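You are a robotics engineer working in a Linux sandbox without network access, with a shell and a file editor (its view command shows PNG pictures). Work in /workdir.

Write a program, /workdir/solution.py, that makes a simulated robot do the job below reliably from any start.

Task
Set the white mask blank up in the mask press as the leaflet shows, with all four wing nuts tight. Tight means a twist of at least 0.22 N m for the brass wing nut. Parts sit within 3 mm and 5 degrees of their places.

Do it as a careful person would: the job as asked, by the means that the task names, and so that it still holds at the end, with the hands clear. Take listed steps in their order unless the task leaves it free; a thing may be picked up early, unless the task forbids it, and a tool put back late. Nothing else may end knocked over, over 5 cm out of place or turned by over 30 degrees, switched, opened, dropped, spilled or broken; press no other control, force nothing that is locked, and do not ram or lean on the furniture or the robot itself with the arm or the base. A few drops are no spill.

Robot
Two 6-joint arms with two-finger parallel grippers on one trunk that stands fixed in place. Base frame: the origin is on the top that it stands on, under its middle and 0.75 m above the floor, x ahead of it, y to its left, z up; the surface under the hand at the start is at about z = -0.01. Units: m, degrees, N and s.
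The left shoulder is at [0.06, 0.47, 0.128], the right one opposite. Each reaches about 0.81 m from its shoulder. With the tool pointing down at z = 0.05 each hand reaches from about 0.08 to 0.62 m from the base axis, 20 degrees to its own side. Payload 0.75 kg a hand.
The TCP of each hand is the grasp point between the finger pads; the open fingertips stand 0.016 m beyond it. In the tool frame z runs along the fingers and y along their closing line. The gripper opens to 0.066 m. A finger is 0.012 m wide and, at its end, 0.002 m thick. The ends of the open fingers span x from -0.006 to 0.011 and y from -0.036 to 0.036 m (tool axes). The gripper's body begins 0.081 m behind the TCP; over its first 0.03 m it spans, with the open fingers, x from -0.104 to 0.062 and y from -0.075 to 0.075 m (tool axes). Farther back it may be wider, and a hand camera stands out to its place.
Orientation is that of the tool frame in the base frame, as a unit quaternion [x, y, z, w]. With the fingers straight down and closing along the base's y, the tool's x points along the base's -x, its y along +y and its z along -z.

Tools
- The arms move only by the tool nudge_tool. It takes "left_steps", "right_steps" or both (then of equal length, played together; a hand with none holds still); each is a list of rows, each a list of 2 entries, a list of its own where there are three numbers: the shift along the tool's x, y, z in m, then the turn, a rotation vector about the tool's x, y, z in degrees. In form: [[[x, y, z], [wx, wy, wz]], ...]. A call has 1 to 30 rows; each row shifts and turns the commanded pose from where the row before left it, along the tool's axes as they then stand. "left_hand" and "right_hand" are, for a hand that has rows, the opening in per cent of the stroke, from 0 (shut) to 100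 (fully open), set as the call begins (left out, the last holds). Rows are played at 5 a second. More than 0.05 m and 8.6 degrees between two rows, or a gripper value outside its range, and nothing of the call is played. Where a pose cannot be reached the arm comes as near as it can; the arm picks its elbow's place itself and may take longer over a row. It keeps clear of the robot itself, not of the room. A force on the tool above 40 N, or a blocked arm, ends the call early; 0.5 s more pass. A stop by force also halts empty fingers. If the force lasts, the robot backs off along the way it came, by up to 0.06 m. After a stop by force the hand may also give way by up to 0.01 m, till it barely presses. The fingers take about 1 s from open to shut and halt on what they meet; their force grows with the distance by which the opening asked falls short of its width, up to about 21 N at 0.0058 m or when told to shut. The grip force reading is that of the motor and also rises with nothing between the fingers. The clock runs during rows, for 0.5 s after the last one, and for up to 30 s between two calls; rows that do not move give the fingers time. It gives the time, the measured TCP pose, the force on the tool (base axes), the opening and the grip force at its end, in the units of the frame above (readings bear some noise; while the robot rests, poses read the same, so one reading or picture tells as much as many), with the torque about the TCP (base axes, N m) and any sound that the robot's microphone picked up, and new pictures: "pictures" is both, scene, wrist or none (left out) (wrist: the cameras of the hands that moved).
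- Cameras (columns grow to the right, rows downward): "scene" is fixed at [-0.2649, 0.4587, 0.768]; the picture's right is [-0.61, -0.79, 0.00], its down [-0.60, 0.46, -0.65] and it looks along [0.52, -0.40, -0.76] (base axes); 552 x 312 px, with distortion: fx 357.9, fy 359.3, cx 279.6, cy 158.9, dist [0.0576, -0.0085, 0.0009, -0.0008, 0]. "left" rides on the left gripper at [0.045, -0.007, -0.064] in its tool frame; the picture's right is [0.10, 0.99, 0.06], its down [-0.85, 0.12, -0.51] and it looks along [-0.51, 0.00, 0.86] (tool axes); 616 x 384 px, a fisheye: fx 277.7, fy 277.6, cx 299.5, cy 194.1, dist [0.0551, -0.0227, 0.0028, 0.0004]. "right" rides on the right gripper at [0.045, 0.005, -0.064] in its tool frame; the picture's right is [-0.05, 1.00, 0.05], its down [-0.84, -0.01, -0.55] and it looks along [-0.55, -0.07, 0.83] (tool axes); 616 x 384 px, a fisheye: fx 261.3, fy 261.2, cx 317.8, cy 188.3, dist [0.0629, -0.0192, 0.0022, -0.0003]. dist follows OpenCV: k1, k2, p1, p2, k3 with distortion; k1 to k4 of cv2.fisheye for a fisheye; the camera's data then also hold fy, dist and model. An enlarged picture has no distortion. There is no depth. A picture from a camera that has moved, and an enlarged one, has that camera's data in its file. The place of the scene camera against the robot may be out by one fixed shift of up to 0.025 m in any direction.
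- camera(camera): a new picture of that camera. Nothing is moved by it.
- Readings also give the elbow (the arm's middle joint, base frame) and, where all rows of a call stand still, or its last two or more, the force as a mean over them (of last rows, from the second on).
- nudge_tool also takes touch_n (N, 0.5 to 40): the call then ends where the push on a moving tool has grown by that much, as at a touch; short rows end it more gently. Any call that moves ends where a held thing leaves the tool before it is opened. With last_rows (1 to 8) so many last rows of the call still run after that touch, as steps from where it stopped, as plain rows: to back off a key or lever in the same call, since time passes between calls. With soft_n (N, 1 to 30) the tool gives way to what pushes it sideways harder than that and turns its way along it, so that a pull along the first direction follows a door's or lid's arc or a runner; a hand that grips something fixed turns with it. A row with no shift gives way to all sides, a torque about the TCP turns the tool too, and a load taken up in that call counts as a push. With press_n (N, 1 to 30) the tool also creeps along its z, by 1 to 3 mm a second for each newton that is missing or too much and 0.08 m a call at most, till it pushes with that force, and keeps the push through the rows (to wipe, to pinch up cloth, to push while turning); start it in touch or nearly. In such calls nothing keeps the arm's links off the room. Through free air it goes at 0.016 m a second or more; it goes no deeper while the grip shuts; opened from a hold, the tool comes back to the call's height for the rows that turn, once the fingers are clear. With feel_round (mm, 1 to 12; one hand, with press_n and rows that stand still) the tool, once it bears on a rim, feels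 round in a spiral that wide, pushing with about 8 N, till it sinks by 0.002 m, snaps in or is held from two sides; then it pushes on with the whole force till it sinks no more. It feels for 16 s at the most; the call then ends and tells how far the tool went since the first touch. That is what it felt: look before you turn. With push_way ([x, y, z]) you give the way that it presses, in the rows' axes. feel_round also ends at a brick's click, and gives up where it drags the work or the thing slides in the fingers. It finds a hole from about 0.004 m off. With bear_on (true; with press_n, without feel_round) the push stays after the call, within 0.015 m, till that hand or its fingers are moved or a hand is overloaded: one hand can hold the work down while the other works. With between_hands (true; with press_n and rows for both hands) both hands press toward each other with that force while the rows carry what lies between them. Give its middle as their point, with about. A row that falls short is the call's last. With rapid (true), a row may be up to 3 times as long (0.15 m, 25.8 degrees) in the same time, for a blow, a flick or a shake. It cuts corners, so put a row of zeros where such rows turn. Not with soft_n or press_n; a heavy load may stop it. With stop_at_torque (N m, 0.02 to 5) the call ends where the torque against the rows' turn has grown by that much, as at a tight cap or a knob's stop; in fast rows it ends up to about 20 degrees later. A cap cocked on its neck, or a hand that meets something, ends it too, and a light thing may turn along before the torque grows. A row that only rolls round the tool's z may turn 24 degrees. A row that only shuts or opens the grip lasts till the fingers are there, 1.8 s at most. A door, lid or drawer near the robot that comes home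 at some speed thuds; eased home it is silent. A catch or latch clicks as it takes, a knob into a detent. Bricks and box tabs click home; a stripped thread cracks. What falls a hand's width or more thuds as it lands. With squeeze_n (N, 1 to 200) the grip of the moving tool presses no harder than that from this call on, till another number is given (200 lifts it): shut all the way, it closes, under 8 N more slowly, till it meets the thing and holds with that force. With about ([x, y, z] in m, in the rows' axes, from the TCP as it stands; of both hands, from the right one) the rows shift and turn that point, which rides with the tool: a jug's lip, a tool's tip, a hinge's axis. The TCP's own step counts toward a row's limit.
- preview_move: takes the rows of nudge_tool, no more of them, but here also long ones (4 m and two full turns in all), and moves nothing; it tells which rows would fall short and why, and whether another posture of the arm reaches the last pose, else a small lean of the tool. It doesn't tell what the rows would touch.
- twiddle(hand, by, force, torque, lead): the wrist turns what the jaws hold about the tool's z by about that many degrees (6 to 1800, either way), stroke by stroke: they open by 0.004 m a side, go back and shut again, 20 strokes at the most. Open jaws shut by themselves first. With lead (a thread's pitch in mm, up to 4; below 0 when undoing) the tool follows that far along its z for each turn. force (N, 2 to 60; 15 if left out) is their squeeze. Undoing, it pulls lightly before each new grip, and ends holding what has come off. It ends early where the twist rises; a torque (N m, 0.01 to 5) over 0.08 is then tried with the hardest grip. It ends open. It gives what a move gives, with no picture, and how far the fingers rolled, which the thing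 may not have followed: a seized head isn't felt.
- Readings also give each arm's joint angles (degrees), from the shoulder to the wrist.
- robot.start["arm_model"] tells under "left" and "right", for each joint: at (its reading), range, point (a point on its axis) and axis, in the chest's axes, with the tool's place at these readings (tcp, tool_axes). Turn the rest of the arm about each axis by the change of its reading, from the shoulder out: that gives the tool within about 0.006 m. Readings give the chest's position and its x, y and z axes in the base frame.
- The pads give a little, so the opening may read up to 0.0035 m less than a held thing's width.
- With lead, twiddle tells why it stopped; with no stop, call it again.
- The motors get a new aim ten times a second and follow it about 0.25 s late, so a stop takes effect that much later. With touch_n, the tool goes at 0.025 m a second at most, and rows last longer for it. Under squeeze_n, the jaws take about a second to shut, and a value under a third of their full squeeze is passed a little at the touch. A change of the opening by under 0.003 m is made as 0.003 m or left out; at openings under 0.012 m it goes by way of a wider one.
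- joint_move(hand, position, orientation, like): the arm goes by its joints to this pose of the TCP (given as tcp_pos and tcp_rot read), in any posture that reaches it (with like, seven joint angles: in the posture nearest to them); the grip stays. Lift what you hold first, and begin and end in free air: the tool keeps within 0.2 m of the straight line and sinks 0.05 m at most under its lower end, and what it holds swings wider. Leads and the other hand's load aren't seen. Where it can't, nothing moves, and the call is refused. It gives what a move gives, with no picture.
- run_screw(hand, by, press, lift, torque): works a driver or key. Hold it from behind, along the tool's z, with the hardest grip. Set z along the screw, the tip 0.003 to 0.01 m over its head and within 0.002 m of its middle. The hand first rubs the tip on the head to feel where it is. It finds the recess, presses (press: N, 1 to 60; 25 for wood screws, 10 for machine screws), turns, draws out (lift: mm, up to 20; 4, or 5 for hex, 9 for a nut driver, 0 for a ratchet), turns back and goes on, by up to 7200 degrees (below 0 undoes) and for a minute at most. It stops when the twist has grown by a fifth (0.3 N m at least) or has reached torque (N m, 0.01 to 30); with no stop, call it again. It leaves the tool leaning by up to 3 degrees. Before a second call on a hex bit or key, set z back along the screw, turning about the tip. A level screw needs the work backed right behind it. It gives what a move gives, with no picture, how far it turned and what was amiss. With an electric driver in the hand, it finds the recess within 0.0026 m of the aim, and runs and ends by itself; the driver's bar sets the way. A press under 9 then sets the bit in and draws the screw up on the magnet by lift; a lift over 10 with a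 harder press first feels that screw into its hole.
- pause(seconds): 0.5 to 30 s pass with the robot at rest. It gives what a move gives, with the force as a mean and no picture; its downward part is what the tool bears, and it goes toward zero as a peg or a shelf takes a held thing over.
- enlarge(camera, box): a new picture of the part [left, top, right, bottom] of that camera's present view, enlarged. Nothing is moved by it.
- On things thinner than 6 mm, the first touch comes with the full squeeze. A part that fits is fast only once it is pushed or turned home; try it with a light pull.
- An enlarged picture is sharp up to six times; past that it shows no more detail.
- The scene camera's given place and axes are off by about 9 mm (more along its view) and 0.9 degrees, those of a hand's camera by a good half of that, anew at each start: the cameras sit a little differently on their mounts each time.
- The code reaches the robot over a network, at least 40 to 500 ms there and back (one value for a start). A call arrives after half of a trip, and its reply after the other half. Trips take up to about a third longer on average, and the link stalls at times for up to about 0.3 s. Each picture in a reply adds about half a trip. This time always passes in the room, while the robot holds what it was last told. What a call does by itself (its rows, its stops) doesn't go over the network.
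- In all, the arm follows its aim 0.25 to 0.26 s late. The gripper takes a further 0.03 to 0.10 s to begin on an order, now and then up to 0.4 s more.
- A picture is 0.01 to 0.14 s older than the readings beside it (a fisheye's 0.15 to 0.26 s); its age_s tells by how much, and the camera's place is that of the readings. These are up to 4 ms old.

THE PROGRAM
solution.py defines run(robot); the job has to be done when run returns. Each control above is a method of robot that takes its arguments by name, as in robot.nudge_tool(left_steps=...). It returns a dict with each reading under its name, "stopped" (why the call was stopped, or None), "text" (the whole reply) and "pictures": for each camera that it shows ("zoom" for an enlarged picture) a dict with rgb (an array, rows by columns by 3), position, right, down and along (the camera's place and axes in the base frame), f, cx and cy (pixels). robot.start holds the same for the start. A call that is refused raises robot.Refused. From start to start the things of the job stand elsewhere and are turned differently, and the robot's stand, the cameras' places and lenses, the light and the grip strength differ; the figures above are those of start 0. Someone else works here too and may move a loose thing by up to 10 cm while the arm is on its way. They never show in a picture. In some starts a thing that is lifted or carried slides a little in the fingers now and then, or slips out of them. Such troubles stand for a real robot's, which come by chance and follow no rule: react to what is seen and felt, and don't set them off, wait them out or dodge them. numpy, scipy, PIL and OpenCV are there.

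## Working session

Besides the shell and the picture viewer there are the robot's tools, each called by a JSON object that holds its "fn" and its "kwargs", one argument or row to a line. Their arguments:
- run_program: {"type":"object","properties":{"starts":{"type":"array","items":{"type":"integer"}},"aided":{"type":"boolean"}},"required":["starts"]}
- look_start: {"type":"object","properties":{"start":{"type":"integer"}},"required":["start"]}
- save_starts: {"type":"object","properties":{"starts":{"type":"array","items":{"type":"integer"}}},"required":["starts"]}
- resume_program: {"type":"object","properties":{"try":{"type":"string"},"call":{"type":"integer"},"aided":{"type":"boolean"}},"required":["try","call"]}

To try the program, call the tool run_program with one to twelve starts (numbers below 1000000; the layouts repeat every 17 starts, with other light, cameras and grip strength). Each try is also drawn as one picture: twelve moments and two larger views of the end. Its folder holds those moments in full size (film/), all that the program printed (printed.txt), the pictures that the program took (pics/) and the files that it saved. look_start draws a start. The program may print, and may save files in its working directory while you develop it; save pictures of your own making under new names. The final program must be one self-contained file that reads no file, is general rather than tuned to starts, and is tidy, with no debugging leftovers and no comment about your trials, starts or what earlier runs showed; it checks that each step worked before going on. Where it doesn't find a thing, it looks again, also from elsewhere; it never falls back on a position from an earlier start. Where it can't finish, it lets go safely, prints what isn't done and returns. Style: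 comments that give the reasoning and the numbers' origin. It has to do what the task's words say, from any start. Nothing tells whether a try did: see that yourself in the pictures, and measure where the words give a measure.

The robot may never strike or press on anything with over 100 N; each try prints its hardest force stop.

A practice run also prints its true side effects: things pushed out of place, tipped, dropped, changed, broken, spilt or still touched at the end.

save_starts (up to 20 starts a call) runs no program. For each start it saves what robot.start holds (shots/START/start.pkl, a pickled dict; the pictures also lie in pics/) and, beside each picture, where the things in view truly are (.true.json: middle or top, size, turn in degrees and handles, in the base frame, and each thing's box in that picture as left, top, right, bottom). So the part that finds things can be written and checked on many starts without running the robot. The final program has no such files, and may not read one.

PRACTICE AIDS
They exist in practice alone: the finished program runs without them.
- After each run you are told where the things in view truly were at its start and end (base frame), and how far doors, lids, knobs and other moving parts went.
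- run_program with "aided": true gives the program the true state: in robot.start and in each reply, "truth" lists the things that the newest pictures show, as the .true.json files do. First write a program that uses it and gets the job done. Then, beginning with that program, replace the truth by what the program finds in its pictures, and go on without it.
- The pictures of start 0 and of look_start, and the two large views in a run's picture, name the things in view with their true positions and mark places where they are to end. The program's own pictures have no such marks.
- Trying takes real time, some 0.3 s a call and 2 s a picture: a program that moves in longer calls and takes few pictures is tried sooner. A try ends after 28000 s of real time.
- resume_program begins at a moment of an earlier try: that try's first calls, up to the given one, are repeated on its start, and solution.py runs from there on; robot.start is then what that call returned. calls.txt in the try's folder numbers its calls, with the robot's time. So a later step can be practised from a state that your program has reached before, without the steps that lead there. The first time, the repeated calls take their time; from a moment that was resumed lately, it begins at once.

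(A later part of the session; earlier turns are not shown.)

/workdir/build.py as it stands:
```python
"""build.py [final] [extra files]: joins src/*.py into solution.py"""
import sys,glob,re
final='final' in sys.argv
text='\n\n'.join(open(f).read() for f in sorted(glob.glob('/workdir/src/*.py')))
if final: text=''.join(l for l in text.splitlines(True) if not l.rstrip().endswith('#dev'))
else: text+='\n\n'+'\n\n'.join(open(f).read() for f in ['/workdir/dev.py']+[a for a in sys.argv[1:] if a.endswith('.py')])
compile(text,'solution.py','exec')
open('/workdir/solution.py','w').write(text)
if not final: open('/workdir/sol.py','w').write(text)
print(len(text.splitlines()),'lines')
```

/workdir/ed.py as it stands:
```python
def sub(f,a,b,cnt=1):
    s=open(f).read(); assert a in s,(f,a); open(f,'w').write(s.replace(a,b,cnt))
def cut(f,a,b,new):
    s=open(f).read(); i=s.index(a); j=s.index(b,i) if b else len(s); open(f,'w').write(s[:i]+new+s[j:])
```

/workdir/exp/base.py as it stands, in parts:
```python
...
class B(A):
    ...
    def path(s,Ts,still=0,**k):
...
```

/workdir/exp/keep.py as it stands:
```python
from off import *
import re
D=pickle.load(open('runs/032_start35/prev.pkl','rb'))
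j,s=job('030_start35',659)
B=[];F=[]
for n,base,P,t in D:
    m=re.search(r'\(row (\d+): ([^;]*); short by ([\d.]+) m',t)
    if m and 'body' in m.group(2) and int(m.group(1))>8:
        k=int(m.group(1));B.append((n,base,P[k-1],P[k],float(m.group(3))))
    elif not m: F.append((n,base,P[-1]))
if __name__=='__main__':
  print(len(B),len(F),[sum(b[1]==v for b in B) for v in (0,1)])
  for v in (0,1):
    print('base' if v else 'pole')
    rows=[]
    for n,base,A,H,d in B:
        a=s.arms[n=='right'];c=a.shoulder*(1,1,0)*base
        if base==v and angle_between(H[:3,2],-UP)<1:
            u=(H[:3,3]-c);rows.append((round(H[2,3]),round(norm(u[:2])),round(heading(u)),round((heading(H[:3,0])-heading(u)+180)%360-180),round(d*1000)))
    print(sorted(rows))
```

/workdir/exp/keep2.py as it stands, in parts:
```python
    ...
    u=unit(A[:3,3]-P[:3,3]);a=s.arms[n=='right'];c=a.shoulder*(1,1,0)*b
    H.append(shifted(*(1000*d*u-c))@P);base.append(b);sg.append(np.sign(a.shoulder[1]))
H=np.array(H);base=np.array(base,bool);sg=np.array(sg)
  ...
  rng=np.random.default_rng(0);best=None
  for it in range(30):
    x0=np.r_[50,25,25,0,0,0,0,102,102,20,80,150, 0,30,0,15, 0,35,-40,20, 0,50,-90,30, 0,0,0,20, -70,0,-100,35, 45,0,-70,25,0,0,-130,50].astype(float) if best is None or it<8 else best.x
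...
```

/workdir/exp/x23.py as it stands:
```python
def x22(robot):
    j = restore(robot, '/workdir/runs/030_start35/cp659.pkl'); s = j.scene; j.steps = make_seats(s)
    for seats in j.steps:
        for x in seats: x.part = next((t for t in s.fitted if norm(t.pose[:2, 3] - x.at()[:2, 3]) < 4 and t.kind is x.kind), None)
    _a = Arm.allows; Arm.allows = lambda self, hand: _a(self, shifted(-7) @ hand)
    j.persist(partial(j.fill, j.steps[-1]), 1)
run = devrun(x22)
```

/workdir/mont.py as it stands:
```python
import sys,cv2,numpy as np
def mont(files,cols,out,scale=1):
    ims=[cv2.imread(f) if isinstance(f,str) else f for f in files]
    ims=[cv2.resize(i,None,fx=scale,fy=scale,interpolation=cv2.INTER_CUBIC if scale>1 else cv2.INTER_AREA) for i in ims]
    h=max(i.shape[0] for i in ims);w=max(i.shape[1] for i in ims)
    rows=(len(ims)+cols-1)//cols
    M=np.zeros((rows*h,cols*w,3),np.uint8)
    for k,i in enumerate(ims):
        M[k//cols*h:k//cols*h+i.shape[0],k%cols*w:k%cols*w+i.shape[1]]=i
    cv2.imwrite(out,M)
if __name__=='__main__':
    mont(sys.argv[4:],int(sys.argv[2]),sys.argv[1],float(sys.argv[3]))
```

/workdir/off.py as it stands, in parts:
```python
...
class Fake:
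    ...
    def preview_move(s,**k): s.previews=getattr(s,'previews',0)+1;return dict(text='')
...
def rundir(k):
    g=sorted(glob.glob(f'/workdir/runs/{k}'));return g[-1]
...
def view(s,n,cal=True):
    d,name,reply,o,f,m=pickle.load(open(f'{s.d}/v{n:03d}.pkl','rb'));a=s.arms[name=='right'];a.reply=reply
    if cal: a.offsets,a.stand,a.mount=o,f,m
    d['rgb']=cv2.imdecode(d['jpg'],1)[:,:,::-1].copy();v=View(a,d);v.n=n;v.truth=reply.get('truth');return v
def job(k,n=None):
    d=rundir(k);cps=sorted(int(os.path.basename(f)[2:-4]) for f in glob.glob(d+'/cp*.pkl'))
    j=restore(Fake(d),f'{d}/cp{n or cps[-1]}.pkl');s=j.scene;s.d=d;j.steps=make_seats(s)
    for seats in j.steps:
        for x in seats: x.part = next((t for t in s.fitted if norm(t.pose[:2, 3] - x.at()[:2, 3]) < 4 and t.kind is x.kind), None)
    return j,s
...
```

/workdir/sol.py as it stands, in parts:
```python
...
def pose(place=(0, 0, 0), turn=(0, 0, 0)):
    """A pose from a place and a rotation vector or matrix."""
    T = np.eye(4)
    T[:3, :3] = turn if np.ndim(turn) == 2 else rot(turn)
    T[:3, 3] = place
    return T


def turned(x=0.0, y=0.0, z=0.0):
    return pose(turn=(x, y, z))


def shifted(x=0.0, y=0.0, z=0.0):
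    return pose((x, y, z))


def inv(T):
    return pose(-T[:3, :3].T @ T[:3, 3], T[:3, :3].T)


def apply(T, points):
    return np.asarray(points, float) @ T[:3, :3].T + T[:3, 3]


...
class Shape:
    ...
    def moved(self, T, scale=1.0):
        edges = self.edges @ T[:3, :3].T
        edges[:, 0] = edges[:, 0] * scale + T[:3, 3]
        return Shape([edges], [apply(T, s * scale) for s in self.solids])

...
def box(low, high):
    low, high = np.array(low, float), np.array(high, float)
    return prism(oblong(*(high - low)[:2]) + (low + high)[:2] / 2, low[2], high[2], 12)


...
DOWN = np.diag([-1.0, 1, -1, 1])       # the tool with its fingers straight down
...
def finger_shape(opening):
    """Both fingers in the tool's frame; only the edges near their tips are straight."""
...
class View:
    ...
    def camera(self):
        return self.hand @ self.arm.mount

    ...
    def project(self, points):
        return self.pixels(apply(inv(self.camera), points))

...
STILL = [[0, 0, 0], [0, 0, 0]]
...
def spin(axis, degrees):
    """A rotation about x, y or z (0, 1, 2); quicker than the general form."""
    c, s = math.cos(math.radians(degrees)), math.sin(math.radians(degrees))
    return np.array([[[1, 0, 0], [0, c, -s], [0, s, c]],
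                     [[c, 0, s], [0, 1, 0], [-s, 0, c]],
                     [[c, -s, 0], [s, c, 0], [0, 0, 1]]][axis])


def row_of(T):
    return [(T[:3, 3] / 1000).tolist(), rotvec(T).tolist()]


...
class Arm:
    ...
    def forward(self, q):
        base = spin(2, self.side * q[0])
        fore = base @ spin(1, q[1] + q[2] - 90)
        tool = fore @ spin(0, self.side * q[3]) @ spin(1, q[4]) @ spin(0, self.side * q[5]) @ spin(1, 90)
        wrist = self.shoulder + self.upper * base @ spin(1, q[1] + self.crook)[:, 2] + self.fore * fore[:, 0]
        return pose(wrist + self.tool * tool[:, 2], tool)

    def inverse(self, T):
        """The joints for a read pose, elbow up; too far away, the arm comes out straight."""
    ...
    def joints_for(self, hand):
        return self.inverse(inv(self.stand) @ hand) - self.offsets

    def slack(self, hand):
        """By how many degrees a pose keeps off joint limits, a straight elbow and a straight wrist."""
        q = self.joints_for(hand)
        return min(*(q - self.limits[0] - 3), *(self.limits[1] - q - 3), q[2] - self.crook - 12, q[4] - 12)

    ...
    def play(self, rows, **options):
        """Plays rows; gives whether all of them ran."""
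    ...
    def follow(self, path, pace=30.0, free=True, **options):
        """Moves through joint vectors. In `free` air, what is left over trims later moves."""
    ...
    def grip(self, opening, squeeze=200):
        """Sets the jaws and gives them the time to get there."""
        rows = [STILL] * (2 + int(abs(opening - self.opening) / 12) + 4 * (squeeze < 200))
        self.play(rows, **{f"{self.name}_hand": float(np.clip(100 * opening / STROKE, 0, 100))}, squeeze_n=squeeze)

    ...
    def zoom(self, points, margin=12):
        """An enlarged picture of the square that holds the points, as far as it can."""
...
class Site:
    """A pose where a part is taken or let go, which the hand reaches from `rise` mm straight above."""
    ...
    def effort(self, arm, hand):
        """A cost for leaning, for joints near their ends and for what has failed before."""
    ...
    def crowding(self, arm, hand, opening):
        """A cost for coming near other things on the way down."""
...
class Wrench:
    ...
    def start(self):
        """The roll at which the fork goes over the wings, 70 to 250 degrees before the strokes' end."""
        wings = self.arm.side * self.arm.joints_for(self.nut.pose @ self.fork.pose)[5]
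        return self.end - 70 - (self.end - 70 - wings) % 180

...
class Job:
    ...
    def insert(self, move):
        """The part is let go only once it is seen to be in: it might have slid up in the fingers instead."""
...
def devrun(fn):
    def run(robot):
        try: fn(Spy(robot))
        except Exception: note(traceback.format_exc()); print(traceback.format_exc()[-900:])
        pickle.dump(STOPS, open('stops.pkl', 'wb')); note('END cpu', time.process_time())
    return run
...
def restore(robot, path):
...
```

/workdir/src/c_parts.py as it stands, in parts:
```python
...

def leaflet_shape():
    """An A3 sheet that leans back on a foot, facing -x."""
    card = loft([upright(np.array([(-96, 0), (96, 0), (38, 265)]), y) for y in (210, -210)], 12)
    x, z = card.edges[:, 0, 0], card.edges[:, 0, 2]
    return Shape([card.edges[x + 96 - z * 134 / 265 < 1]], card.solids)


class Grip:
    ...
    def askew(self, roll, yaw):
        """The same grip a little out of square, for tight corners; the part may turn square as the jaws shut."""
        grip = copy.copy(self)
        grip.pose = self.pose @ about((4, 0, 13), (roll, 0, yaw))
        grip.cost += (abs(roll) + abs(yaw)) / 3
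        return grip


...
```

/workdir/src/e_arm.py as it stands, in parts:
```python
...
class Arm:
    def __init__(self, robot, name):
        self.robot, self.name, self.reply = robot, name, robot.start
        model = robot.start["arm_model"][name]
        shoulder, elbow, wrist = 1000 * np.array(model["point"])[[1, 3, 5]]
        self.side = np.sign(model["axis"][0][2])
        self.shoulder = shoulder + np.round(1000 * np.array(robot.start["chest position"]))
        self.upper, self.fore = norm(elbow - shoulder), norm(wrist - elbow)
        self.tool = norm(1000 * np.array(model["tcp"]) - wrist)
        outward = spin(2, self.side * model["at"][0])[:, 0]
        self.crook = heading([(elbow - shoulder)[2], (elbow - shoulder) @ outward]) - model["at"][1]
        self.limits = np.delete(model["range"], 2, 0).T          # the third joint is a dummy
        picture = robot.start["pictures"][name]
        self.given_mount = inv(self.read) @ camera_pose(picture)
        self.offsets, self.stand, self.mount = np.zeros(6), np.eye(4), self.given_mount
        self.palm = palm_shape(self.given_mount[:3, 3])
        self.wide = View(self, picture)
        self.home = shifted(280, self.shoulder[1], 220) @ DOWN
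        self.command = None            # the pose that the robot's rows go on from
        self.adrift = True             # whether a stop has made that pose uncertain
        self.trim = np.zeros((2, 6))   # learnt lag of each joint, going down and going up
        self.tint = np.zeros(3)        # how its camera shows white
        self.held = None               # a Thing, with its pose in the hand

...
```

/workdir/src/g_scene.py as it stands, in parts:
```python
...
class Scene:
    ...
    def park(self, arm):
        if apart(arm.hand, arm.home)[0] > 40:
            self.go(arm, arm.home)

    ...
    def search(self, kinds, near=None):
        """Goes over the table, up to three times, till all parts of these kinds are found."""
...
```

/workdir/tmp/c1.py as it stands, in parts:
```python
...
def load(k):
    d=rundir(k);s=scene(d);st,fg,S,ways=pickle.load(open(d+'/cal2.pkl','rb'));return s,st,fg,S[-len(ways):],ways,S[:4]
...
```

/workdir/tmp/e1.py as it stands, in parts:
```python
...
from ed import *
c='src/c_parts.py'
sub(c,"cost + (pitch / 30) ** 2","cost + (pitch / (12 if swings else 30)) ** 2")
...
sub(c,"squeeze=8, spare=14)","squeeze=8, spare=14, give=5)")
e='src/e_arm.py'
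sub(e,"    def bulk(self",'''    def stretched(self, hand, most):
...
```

```bash
cd /workdir && grep -v "press\|whole\|lower\|hints" runs/035*/log.txt | cut -c1-200 | head -36
```

```text
  22s c724 TROUBLE no wing nut was found within reach
  56s c749 v10 rec_nut[0.91_0.54_0.65_0.60] r score 0.91 n 126 [78.1 18.8 -0.5] yaw 88.3 tilt 0.7
  56s c749 FOUND wing nut [78.   18.78 10.16] [78.1 18.8 -0.5] yaw 88.3 tilt 0.7
  74s c804 TROUBLE no wing nut was found within reach
  74s c804 Traceback (most recent call last):
  File "solution.py", line 2063, in run
    try: fn(Spy(robot))
         ~~^^^^^^^^^^^^
  File "solution.py", line 2104, in x22
    j.persist(partial(j.fill, j.steps[-1]), 1)
    ~~~~~~~~~^^^^^^^^^^^^^^^^^^^^^^^^^^^^^^^^^
  File "solution.py", line 1943, in persist
    return work()
  File "solution.py", line 1962, in fill
    raise Trouble(f"no {kind.name} was found within reach")
<run_path>.Trouble: no wing nut was found within reach

  74s c804 END cpu 7.59
```

```bash
cd /workdir && sed -i 's/    H.append(shifted(\*(1000\*d\*u-c))@P)/    q=a.inverse(shifted(*(1000*d*u))@P);M=os.environ.get("M","1")\n    H.append(shifted(*-c)@(a.hand_at(q) if M=="1" else a.forward(q+a.offsets) if M=="2" else a.forward(q)))/' exp/keep2.py && sed -i 's/range(30)/range(16)/' exp/keep2.py && (M=2 ./py exp/keep2.py | tail -1 & M=1 ./py exp/keep2.py | tail -10; wait); grep CAL runs/030_start35/log.txt | cut -c1-220
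```

```text
14 2878.096275556808 [ 2.76 10.63 24.21]
[126.83 135.29  97.23  -0.41  -0.    56.59   9.24 351.24 352.92  86.54 174.2  185.34]
[[ -26.44   36.52    7.82  -83.97]
 [  34.62   54.78  -19.07  -84.32]
 [  -5.87   51.87 -106.89  -49.92]
 [  10.37  -14.68   38.87  -84.01]
 [ -88.44   -4.94 -129.7   -51.48]
 [   4.08   18.13   25.6   -82.4 ]
 [  50.3     5.75 -109.47  -63.62]]
[array([ 3.96, 11.21, 22.61]), array([ 1.91,  9.42, 24.52])] [111  59  67  77  95  88  33  91  53  67]
[array([ 3.63, 10.72, 19.48]), array([ 3.94, 12.59, 23.38])] [ 58  81 100  36 108  36  57  63  82 120]
  60s c52 CAL left [-1.04 -0.22  0.19  0.28  1.27 -1.45] [ 0.1   1.44  0.03 -0.16  0.08  0.  ] [-2.05  0.92 -3.93  0.33 -0.48 -0.23]
  60s c52 CAL right [ 0.52  0.11 -0.44  2.04 -2.52 -1.06] [-0.1  -1.46 -0.01  0.12 -0.02  0.  ] [ 0.96 -1.24 -0.11 -0.03 -0.34 -0.27]
  60s c52 CAL scale 1.0490 [269.  -69.5  11.4] yaw -87.2 tilt 0.1 strain [1.6 2.2 1.8 1.6 1.5 2.7 1.7 1.  1.1 1.5 1.2 1.5 1.2 1.5]
```

```bash
cd /workdir && cat > exp/x24.py <<'EOF'
def x24(robot):
    import re
    j = restore(robot, '/workdir/runs/030_start35/cp659.pkl'); s = j.scene
    def edge(a, R, z, true, y=0):
        Hs = [shifted(x, y, z) @ R for x in (200, 150, *range(130, 45, -4))]
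        if true: Hs = [a.forward(a.joints_for(H)) for H in Hs]
        corners = [a.joints, a.joints_for(a.home), a.inverse(Hs[0])]
        poses = [a.command] + [a.forward(q) for x, y in zip(corners, corners[1:]) for q in np.linspace(x, y, 4)[1:]] + Hs[1:]
        t = robot.preview_move(**{f"{a.name}_steps": [row_of(inv(x) @ y) for x, y in zip(poses, poses[1:])]})["text"]
        m = re.search(r'\(row (\d+): ([^;]*); short by ([\d.]+) m', t)
        return f'{130 - 4 * (int(m.group(1)) - 8) + 1000 * float(m.group(3)):.0f}' if m and 'body' in m.group(2) else '-'
    for z in (15, 60):
      for true in (0, 1):
        for a in s.arms: print(z, true, a.name, *[edge(a, turned(z=yaw) @ DOWN, z, true) for yaw in range(0, 360, 20)])
run = devrun(x24)
EOF
python3 build.py exp/x24.py
```

```text
2113 lines
```

{"fn": "resume_program", "kwargs": {
  "try": "030_start35",
  "call": 659
}}

```text
start 35: the program ran to its end; ended at 856 s after 145 calls; force stops 0; side effects: none; picture: runs/036_start35/film.png
truly, at the start (base frame, m): mask press middle [0.265, -0.074, 0.066], turned -88.0 degrees; red eye block middle [0.24, 0.339, 0.026], turned -96.0 degrees; red eye block middle [0.144, -0.061, 0.026], turned 112.0 degrees; white mask blank middle [0.426, 0.286, 0.022], turned -83.0 degrees; wooden top mould middle [0.355, -0.319, 0.044], turned 92.0 degrees; blue clamp bar middle [0.266, -0.363, 0.014], turned -172.0 degrees; blue clamp bar middle [0.213, -0.356, 0.014], turned 179.0 degrees; black collar middle [0.261, 0.073, 0.013], turned -4.0 degrees; black collar middle [0.258, 0.177, 0.013], turned -100.0 degrees; black collar middle [0.193, 0.119, 0.013], turned 65.0 degrees; black collar middle [0.259, 0.27, 0.013], turned -52.0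 degrees; brass wing nut middle [0.075, 0.017, 0.01], turned 87.0 degrees; brass wing nut middle [0.134, 0.333, 0.01], turned 128.0 degrees; brass wing nut middle [0.185, 0.235, 0.018], turned 23.0 degrees; brass wing nut middle [0.147, -0.153, 0.01], turned 90.0 degrees; press project board middle [0.288, -0.074, 0.003], turned -88.0 degrees
truly, at the end (base frame, m): mask press middle [0.265, -0.074, 0.066], turned -88.0 degrees; red eye block middle [0.259, -0.036, 0.055], turned 81.0 degrees; red eye block middle [0.262, -0.114, 0.055], turned 103.0 degrees; wooden top mould middle [0.265, -0.075, 0.073], turned -88.0 degrees; blue clamp bar middle [0.267, -0.155, 0.093], turned 92.0 degrees; blue clamp bar middle [0.263, 0.006, 0.094], turned -88.0 degrees; black collar middle [0.339, -0.151, 0.104], turned 45.0 degrees; black collar middle [0.334, 0.009, 0.105], turned 19.0 degrees; black collar middle [0.191, 0.003, 0.105], turned -141.0 degrees; black collar middle [0.196, -0.156, 0.104], turned 9.0 degrees; brass wing nut middle [0.075, 0.017, 0.01], turned 87.0 degrees; brass wing nut middle [0.334, 0.008, 0.129], turned -88.0 degrees; brass wing nut middle [0.19, 0.003, 0.129], turned -88.0 degrees; brass wing nut middle [0.196, -0.157, 0.129], turned 91.0 degrees; press project board middle [0.288, -0.074, 0.003], turned -88.0 degrees; press leaflet middle [0.576, -0.12, 0.131], turned -89.0 degrees
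15 0 left 93 88 93 99 113 - 101 95 113 125 115 94 100 113 112 101 93 92
15 0 right 90 87 93 105 108 110 106 95 110 122 111 95 106 - 110 105 93 83
15 1 left 104 94 103 110 121 - 108 100 126 135 118 105 113 121 120 107 98 101
15 1 right 82 80 89 98 101 102 97 82 108 117 102 91 99 - 102 95 78 80
60 0 left 70 70 75 78 87 - 79 74 98 111 101 71 79 87 85 79 76 71
60 0 right 66 68 78 83 83 83 84 71 95 107 96 71 85 - 83 83 78 68
60 1 left 79 80 84 86 96 - 88 78 111 120 102 83 87 96 96 87 82 76
60 1 right 59 60 69 76 74 76 75 56 92 102 87 67 78 - 76 73 62 51
```

```bash
cd /workdir && cat > exp/x25.py <<'EOF'
def x25(robot):
    j = restore(robot, '/workdir/runs/030_start35/cp659.pkl'); s = j.scene; L, R = s.arms; out = []
    for a in s.arms: s.park(a); a.grip(66)
    H = pose((230, 150, 300), spin(2, -65) @ spin(1, -110)) @ DOWN
    print(L.slack(H)); L.follow([L.joints_for(H)])
    for yaw, tip in ((25, 0), (115, 0), (205, 0), (295, 0), (25, 60)):
        G = pose((310, -50, 230), spin(2, 115) @ spin(1, -tip) @ spin(2, yaw - 115)) @ DOWN
        if R.slack(G) < 0: print('no', yaw); continue
        R.follow([R.joints_for(G)]); R.play([STILL] * 3)
        v = L.zoom(apply(R.hand, R.palm.corners), 25); out.append((v.n, R.hand))
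    pickle.dump(out, open('hands.pkl', 'wb'))
run = devrun(x25)
EOF
python3 build.py exp/x25.py; cat > tmp/v.py <<'EOF'
from off import *
j,s=job('030_start35',659);s.d=rundir('037*');ims=[]
for n,H in pickle.load(open(s.d+'/hands.pkl','rb')):
    v=view(s,n);im=(255*(v.rgb[:,:,::-1]/255)**0.55).astype(np.uint8).copy()
    for sd in s.arms[1].palm.solids+finger_shape(66).solids:
        cv2.polylines(im,[cv2.convexHull(v.project(apply(H,sd)).astype(np.int32))],True,(0,255,0),1)
    ims.append(im)
ims+=[ims[0]*0]*(6-len(ims))
cv2.imwrite('tmp/a.png',np.vstack([np.hstack(ims[:3]),np.hstack(ims[3:])]))
EOF
```

```text
2110 lines
```

{"fn": "resume_program", "kwargs": {
  "try": "030_start35",
  "call": 659
}}

```text
start 35: the program ran to its end; ended at 877 s after 27 calls; force stops 0; side effects: none; picture: runs/037_start35/film.png
truly, at the start (base frame, m): mask press middle [0.265, -0.074, 0.066], turned -88.0 degrees; red eye block middle [0.24, 0.339, 0.026], turned -96.0 degrees; red eye block middle [0.144, -0.061, 0.026], turned 112.0 degrees; white mask blank middle [0.426, 0.286, 0.022], turned -83.0 degrees; wooden top mould middle [0.355, -0.319, 0.044], turned 92.0 degrees; blue clamp bar middle [0.266, -0.363, 0.014], turned -172.0 degrees; blue clamp bar middle [0.213, -0.356, 0.014], turned 179.0 degrees; black collar middle [0.261, 0.073, 0.013], turned -4.0 degrees; black collar middle [0.258, 0.177, 0.013], turned -100.0 degrees; black collar middle [0.193, 0.119, 0.013], turned 65.0 degrees; black collar middle [0.259, 0.27, 0.013], turned -52.0 degrees; brass wing nut middle [0.075, 0.017, 0.01], turned 87.0 degrees; brass wing nut middle [0.134, 0.333, 0.01], turned 128.0 degrees; brass wing nut middle [0.185, 0.235, 0.018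], turned 23.0 degrees; brass wing nut middle [0.147, -0.153, 0.01], turned 90.0 degrees; press project board middle [0.288, -0.074, 0.003], turned -88.0 degrees
truly, at the end (base frame, m): mask press middle [0.265, -0.074, 0.066], turned -88.0 degrees; red eye block middle [0.259, -0.036, 0.055], turned 81.0 degrees; red eye block middle [0.262, -0.114, 0.055], turned 103.0 degrees; wooden top mould middle [0.265, -0.075, 0.073], turned -88.0 degrees; blue clamp bar middle [0.267, -0.155, 0.093], turned 92.0 degrees; blue clamp bar middle [0.263, 0.006, 0.094], turned -88.0 degrees; black collar middle [0.339, -0.151, 0.104], turned 45.0 degrees; black collar middle [0.334, 0.009, 0.105], turned 19.0 degrees; black collar middle [0.191, 0.003, 0.105], turned -141.0 degrees; black collar middle [0.196, -0.156, 0.104], turned 9.0 degrees; brass wing nut middle [0.075, 0.017, 0.01], turned 87.0 degrees; brass wing nut middle [0.334, 0.008, 0.129], turned -88.0 degrees; brass wing nut middle [0.19, 0.003, 0.129], turned -88.0 degrees; brass wing nut middle [0.196, -0.157, 0.129], turned 91.0 degrees; press project board middle [0.288, -0.074, 0.003], turned -88.0 degrees; press leaflet middle [0.576, -0.12, 0.131], turned -89.0 degrees
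-1.7573852489749697
```

```bash
cd /workdir && ./py tmp/v.py
```

```text
(no output)
```

View /workdir/tmp/a.png

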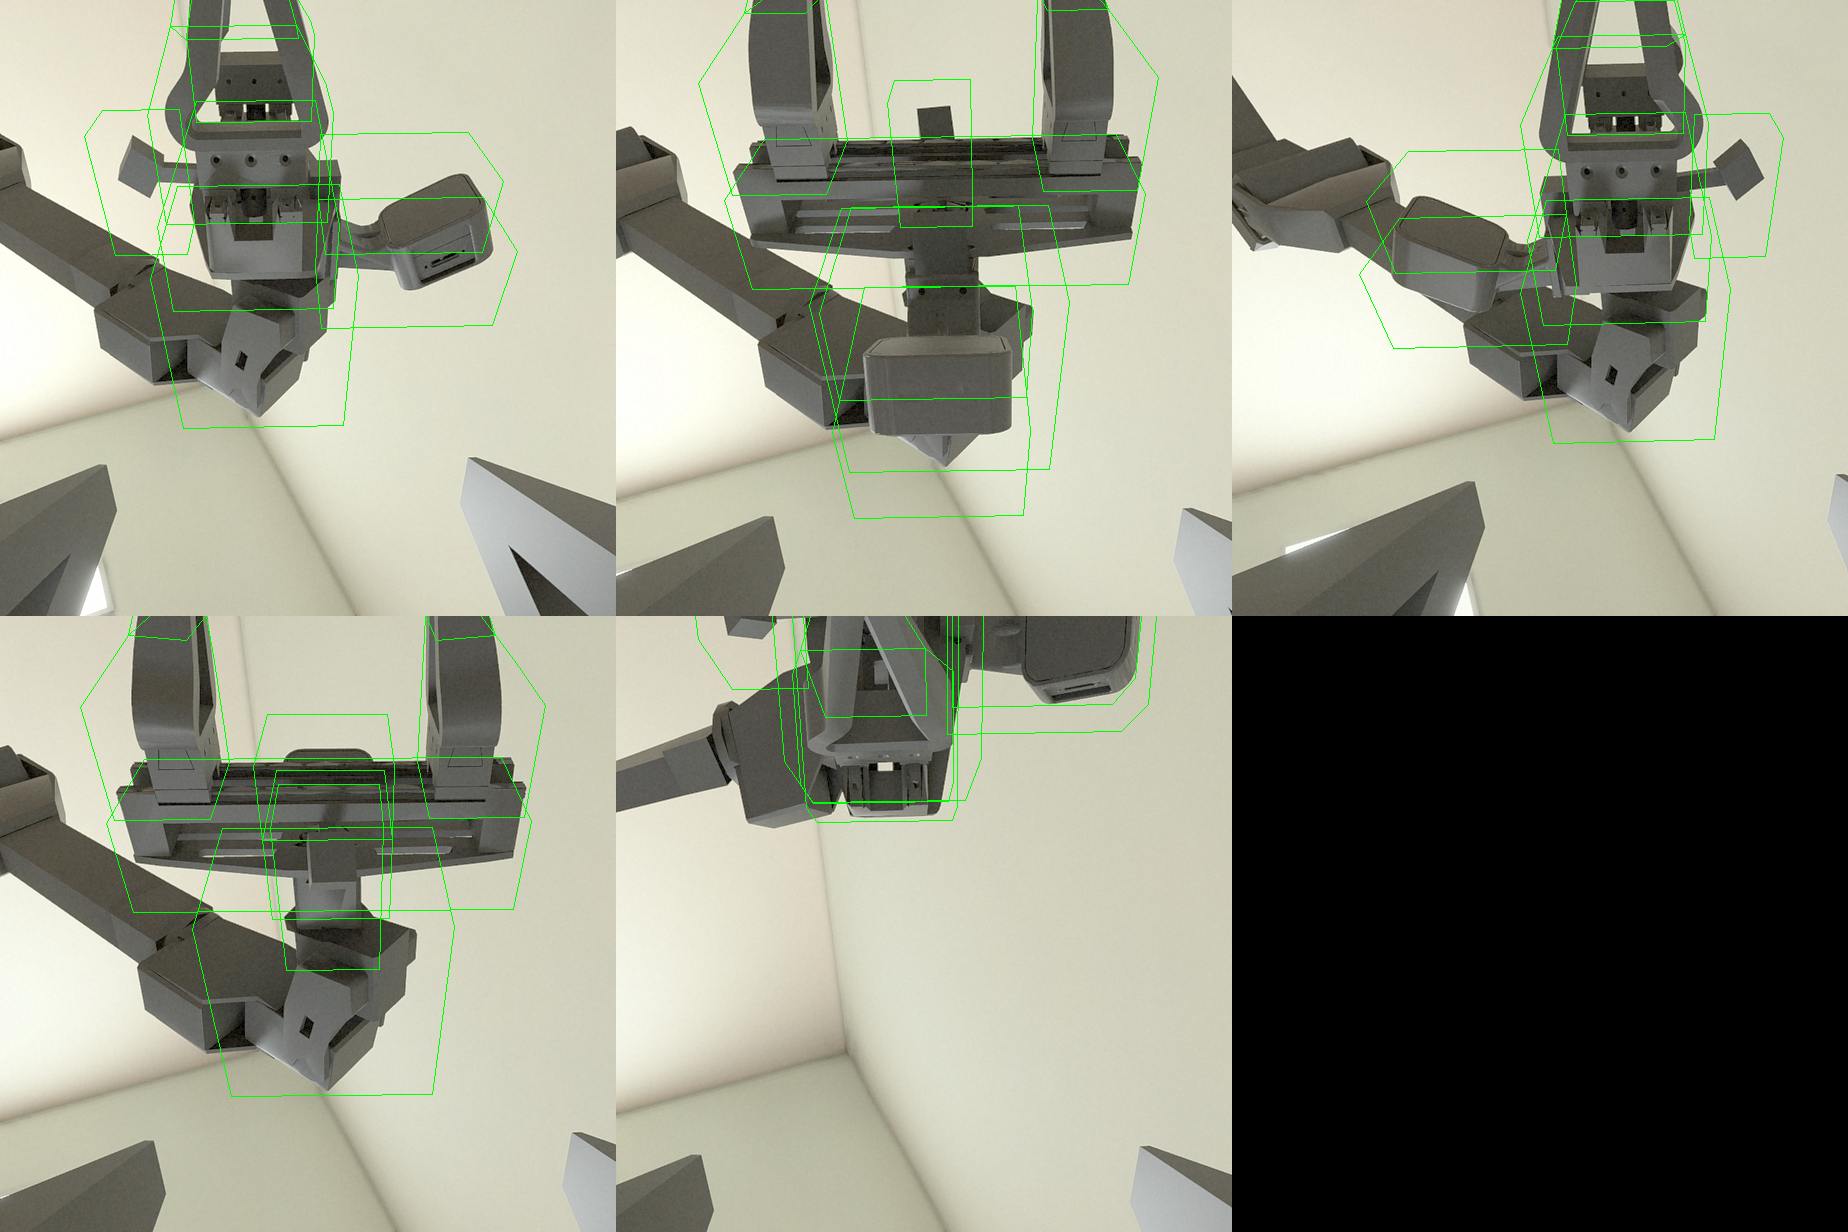

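```bash
cd /workdir && cat > tmp/v.py <<'EOF'
from off import *
j,s=job('030_start35',659);s.d=rundir('037*');ims=[]
def palm_shape(mount):
    return (box((-30, -75, -111), (27, 75, -78)) + box((-40, -30, -200), (40, 30, -111))
            + box((-65, -15, -122), (-30, 15, -100)) + box((-36, -15, -100), (-30, 15, -72))
            + box((-21, -21, -12), (21, 21, 12)).moved(pose((-83, 0, -112), (0, 25, 0)))
            + box((-9, -9, -18), (9, 9, 0)).moved(mount) + box((20, -5, -80), (45, 5, -68)).moved(shifted(y=mount[1,3])))
P=palm_shape(s.arms[1].given_mount);print(s.arms[1].given_mount[:3,3])
for n,H in pickle.load(open(s.d+'/hands.pkl','rb'))[:4]:
    v=view(s,n);im=(255*(v.rgb[:,:,::-1]/255)**0.55).astype(np.uint8).copy()
    for sd in P.solids:
        cv2.polylines(im,[cv2.convexHull(v.project(apply(H,sd)).astype(np.int32))],True,(0,255,0),1)
    ims.append(im[:480])
cv2.imwrite('tmp/a.png',np.vstack([np.hstack(ims[:2]),np.hstack(ims[2:])]))
M=[]
for f in glob.glob('shots/*/start.pkl'):
    class R: start=pickle.load(open(f,'rb'))
    M+=[Arm(R,n).given_mount[:3,3] for n in('left','right')]
print(np.min(M,0),np.max(M,0),len(M))
EOF
./py tmp/v.py
```

```text
[ 49.5    3.95 -69.81]
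[ 44.61  -9.33 -70.75] [ 57.12  10.27 -63.64] 44
```

View /workdir/tmp/a.png

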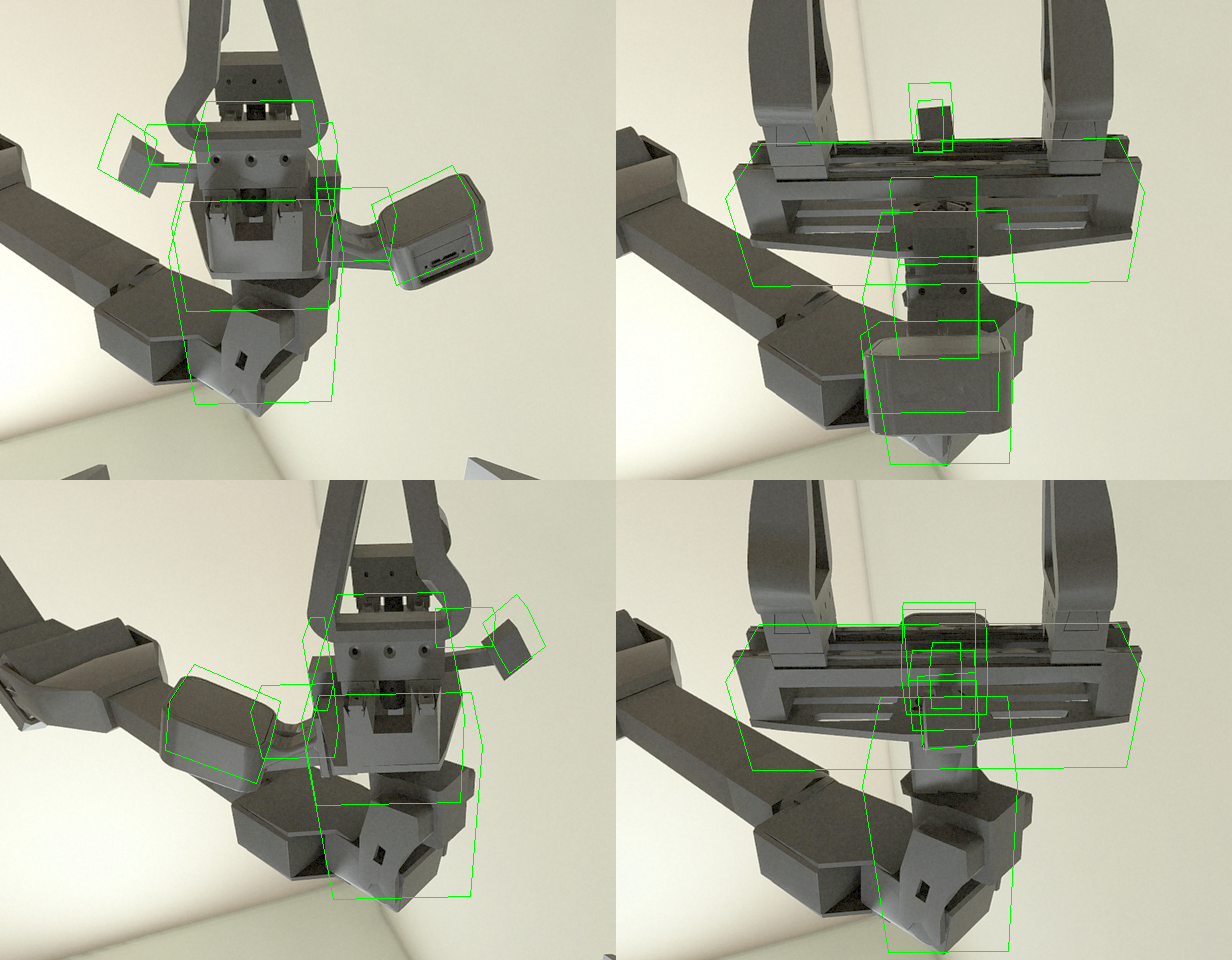

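```bash
cd /workdir && cat > tmp/e.py <<'EOF'
import sys;sys.path.insert(0,'/workdir')
from ed import *
cut('src/c_parts.py','def palm_shape','def leaflet_shape','''def palm_shape(mount):
    """The rest of the hand: rail, wrist, the bracket with its housing, and the camera."""
    return (box((-32, -75, -111), (28, 75, -78)) + box((-38, -38, -200), (38, 38, -111))
            + box((-38, -16, -111), (-32, 16, -85)) + box((-70, -16, -131), (-32, 16, -109))
            + box((-22, -22, -12), (22, 22, 12)).moved(pose((-86, 0, -116), (0, 25, 0)))
            + box((-10, -10, -24), (10, 10, -4)).moved(mount))


''')
sub('src/e_arm.py','palm_shape(self.given_mount[:3, 3])','palm_shape(self.given_mount)')
EOF
python3 tmp/e.py; cat > exp/x26.py <<'EOF'
def x26(robot):
    j = restore(robot, '/workdir/runs/030_start35/cp659.pkl'); s = j.scene
    t = s.loose[0]; k = t.kind; src = Site(s, k, t.pose, thing=t); _a = Arm.allows; Arm.allows = lambda *a: True; out = []
    for a in s.arms:
        for g in k.grips:
            for sk in itertools.product((0, -11, 11), (0, -15, 15)):
                for tw in k.twins:
                    H = t.pose @ tw @ g.askew(*sk).pose
                    if src.effort(a, H) < 1e9 and (c := src.crowding(a, H, g.width + 6)) < 1e9:
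                        m = -6
                        while m < 30 and _a(a, shifted(-m - 3) @ H): m += 3
                        out.append((m, a.name, round(g.width), sk, round(c, 1), H[:3, 2].round(2).tolist()))
    for n in ('left', 'right'):
        for o in [o for o in sorted(out)[::-1] if o[1] == n][:9]: print(*o)
run = devrun(x26)
EOF
python3 build.py exp/x26.py
```

```text
2114 lines
```

{"fn": "resume_program", "kwargs": {
  "try": "030_start35",
  "call": 659
}}

```text
start 35: the program ran to its end; ended at 855 s after 130 calls; force stops 0; side effects: none; picture: runs/038_start35/film.png
truly, at the start (base frame, m): mask press middle [0.265, -0.074, 0.066], turned -88.0 degrees; red eye block middle [0.24, 0.339, 0.026], turned -96.0 degrees; red eye block middle [0.144, -0.061, 0.026], turned 112.0 degrees; white mask blank middle [0.426, 0.286, 0.022], turned -83.0 degrees; wooden top mould middle [0.355, -0.319, 0.044], turned 92.0 degrees; blue clamp bar middle [0.266, -0.363, 0.014], turned -172.0 degrees; blue clamp bar middle [0.213, -0.356, 0.014], turned 179.0 degrees; black collar middle [0.261, 0.073, 0.013], turned -4.0 degrees; black collar middle [0.258, 0.177, 0.013], turned -100.0 degrees; black collar middle [0.193, 0.119, 0.013], turned 65.0 degrees; black collar middle [0.259, 0.27, 0.013], turned -52.0 degrees; brass wing nut middle [0.075, 0.017, 0.01], turned 87.0 degrees; brass wing nut middle [0.134, 0.333, 0.01], turned 128.0 degrees; brass wing nut middle [0.185, 0.235, 0.018], turned 23.0 degrees; brass wing nut middle [0.147, -0.153, 0.01], turned 90.0 degrees; press project board middle [0.288, -0.074, 0.003], turned -88.0 degrees
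truly, at the end (base frame, m): mask press middle [0.265, -0.074, 0.066], turned -88.0 degrees; red eye block middle [0.259, -0.036, 0.055], turned 81.0 degrees; red eye block middle [0.262, -0.114, 0.055], turned 103.0 degrees; wooden top mould middle [0.265, -0.075, 0.073], turned -88.0 degrees; blue clamp bar middle [0.267, -0.155, 0.093], turned 92.0 degrees; blue clamp bar middle [0.263, 0.006, 0.094], turned -88.0 degrees; black collar middle [0.339, -0.151, 0.104], turned 45.0 degrees; black collar middle [0.334, 0.009, 0.105], turned 19.0 degrees; black collar middle [0.191, 0.003, 0.105], turned -141.0 degrees; black collar middle [0.196, -0.156, 0.104], turned 9.0 degrees; brass wing nut middle [0.075, 0.017, 0.01], turned 87.0 degrees; brass wing nut middle [0.334, 0.008, 0.129], turned -88.0 degrees; brass wing nut middle [0.19, 0.003, 0.129], turned -88.0 degrees; brass wing nut middle [0.196, -0.157, 0.129], turned 91.0 degrees; press project board middle [0.288, -0.074, 0.003], turned -88.0 degrees; press leaflet middle [0.576, -0.12, 0.131], turned -89.0 degrees
9 left 41 (11, -15) 5.0 [-0.33, -0.18, -0.93]
6 left 41 (11, -15) 5.0 [-0.33, -0.18, -0.93]
3 left 41 (-11, 15) 1.5 [-0.21, -0.18, -0.96]
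0 left 18 (0, 15) 0.7 [-0.2, -0.46, -0.87]
0 left 18 (0, 0) 1.0 [-0.25, -0.59, -0.77]
0 left 18 (-11, 15) 0.7 [-0.22, -0.6, -0.77]
-3 left 18 (11, 15) 0 [-0.22, -0.6, -0.77]
-3 left 18 (0, 0) 1.0 [-0.2, -0.46, -0.87]
-3 left 18 (0, 0) 1.0 [-0.25, -0.59, -0.77]
30 right 41 (11, -15) 5.0 [-0.33, -0.18, -0.93]
30 right 41 (11, -15) 5.0 [-0.33, -0.18, -0.93]
18 right 41 (-11, 15) 1.5 [-0.21, -0.18, -0.96]
15 right 18 (0, 15) 6.0 [-0.14, -0.31, -0.94]
12 right 18 (0, 15) 5.0 [-0.2, -0.46, -0.87]
6 right 18 (11, 15) 1.0 [-0.21, -0.46, -0.86]
6 right 18 (0, 0) 1.0 [-0.2, -0.46, -0.87]
6 right 18 (0, 0) 0.4 [-0.14, -0.31, -0.94]
6 right 18 (-11, 15) 3.4 [-0.21, -0.3, -0.93]
```

```bash
cd /workdir && sed -i 's/shifted(-7)/shifted(-13)/' exp/x23.py && python3 build.py exp/x23.py
```

```text
2106 lines
```

{"fn": "resume_program", "kwargs": {
  "try": "030_start35",
  "call": 659
}}

```text
start 35: the program ran to its end; ended at 1099 s after 664 calls; force stops 0; side effects: none; picture: runs/039_start35/film.png
truly, at the start (base frame, m): mask press middle [0.265, -0.074, 0.066], turned -88.0 degrees; red eye block middle [0.24, 0.339, 0.026], turned -96.0 degrees; red eye block middle [0.144, -0.061, 0.026], turned 112.0 degrees; white mask blank middle [0.426, 0.286, 0.022], turned -83.0 degrees; wooden top mould middle [0.355, -0.319, 0.044], turned 92.0 degrees; blue clamp bar middle [0.266, -0.363, 0.014], turned -172.0 degrees; blue clamp bar middle [0.213, -0.356, 0.014], turned 179.0 degrees; black collar middle [0.261, 0.073, 0.013], turned -4.0 degrees; black collar middle [0.258, 0.177, 0.013], turned -100.0 degrees; black collar middle [0.193, 0.119, 0.013], turned 65.0 degrees; black collar middle [0.259, 0.27, 0.013], turned -52.0 degrees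; brass wing nut middle [0.075, 0.017, 0.01], turned 87.0 degrees; brass wing nut middle [0.134, 0.333, 0.01], turned 128.0 degrees; brass wing nut middle [0.185, 0.235, 0.018], turned 23.0 degrees; brass wing nut middle [0.147, -0.153, 0.01], turned 90.0 degrees; press project board middle [0.288, -0.074, 0.003], turned -88.0 degrees
truly, at the end (base frame, m): mask press middle [0.265, -0.074, 0.066], turned -88.0 degrees; red eye block middle [0.259, -0.036, 0.055], turned 81.0 degrees; red eye block middle [0.262, -0.114, 0.055], turned 103.0 degrees; wooden top mould middle [0.265, -0.074, 0.073], turned -88.0 degrees; blue clamp bar middle [0.267, -0.155, 0.093], turned 92.0 degrees; blue clamp bar middle [0.263, 0.006, 0.094], turned -88.0 degrees; black collar middle [0.339, -0.151, 0.104], turned 45.0 degrees; black collar middle [0.334, 0.009, 0.105], turned 19.0 degrees; black collar middle [0.191, 0.003, 0.105], turned -141.0 degrees; black collar middle [0.196, -0.156, 0.104], turned 9.0 degrees; brass wing nut middle [0.34, -0.152, 0.129], turned 92.0 degrees; brass wing nut middle [0.334, 0.008, 0.129], turned -88.0 degrees; brass wing nut middle [0.19, 0.003, 0.129], turned -88.0 degrees; brass wing nut middle [0.196, -0.157, 0.129], turned 91.0 degrees; press project board middle [0.288, -0.074, 0.003], turned -88.0 degrees; press leaflet middle [0.576, -0.12, 0.131], turned -89.0 degrees
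```

```bash
cd /workdir && grep -v "press\|whole\|lower\|hints" runs/039*/log.txt | cut -c1-200 | head -44
```

```text
  71s c893 TROUBLE no wing nut was found within reach
 106s c918 v10 rec_nut[0.90_0.56_0.64_0.47] r score 0.90 n 126 [78.  18.8 -0.3] yaw 88.3 tilt 0.8
 106s c918 FOUND wing nut [77.87 18.88 10.36] [78.  18.8 -0.3] yaw 88.3 tilt 0.8
 211s c1260 PLAN wing nut left 17.65 from [78. 19. 10.] to [259.9 225.1   9.7] yaw -136.7 tilt 0.8 RELAY w 41.33 lean 21.40 5.45 1.09
 219s c1265 v11 rec_nut[0.90] l score 0.90 n 170 [77.9 18.9  0.1] yaw 88.3 tilt 0.6
 219s c1265   examine [0.15 0.03 0.37] 0.90 [77.9 18.9  0.1] yaw 88.3 tilt 0.6
 220s c1266 settle 1 [ 0.22 -0.14 -1.7 ]
 222s c1268 v12 near l score 0.90 n 169 [77.6 18.9 -0.1] yaw 88.2 tilt 0.6
 222s c1268   examine [-0.13 -0.01 -0.39] 0.86 [77.9 19.  -0.3] yaw 88.2 tilt 0.3
 223s c1270 settle 1 [ 0.75  0.06 -0.08]
 225s c1271 gripped 39.20 41.33 33.30
 229s c1274 v13 held l score 0.88 n 162 [78.  16.7 43.4] yaw -92.1 tilt 0.7
 229s c1274   held moved [0.15 0.06 0.13] [0.26 0.63 0.46]
 236s c1276 settle 1 [-1.35  1.17  0.47]
 243s c1281 v14 rec_nut[0.88_0.54_0.54_0.38] l score 0.88 n 168 [260.3 224.7   9.1] yaw 43.0 tilt 0.4
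 243s c1281 FOUND wing nut [260.29 224.74  19.76] [260.3 224.7   9.1] yaw 43.0 tilt 0.4
 243s c1281 PLAN wing nut left 6.28 from [260. 225.  20.] to [ 344.6 -145.3  119.7] yaw -87.1 tilt 0.1 seat w 17.90 lean 40.00 1.59 1.92
 249s c1285 v15 rec_nut[0.88] l score 0.88 n 152 [260.1 224.7   8.5] yaw 43.0 tilt 0.8
 249s c1285   examine [-0.16  0.09 -0.61] 0.88 [260.1 224.7   8.5] yaw 43.0 tilt 0.8
 250s c1286 settle 1 [-0.54  0.72 -1.37]
 251s c1288 v16 near l score 0.88 n 140 [260.3 224.7   8.4] yaw 42.9 tilt 0.2
 251s c1288   examine [-0.06 -0.28 -0.27] 0.87 [260.  224.5   8.2] yaw 42.7 tilt 0.4
 255s c1293 settle 4 [0.73 0.07 0.26]
 258s c1294 gripped 15.70 17.90 32.90
 262s c1297 v17 held l score 0.90 n 114 [260.2 224.3  48.8] yaw -139.4 tilt 0.6
 262s c1297   held moved [-0.11  0.06  0.11] [1.33 0.74 1.4 ]
 273s c1300 v18 held l score 0.89 n 114 [ 341.3 -146.3  140.8] yaw -87.8 tilt 0.3
 273s c1300   held moved [-0.39  0.03  0.75] [ 0.04 -0.16  0.33]
 275s c1301 settle 1 [-1.36 -0.21  0.96]
 277s c1303 v19 held l score 0.90 n 113 [ 343.2 -146.4  130.5] yaw -87.2 tilt 0.3
 277s c1303   held moved [-0.16  0.    0.27] [0.01 0.08 0.04]
 290s c1311 settle 8 [-0.48  0.87 -0.84]
 313s c1318 v20 held l score 0.88 n 113 [ 345.  -146.6  118.8] yaw -87.1 tilt 0.2
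 313s c1318   held moved [-0.14 -0.01  0.19] [-0.05  0.3   0.08]
 322s c1323 v21 seated l score 0.89 n 162 [ 344.6 -146.1  118.1] yaw -87.6 tilt 0.3
 322s c1323 SEATED wing nut [-0.01 -0.07  1.43 -0.12  0.3  -0.28] 0.89
 322s c1323 CHECKPOINT 1323
 322s c1323 END cpu 20.02
```

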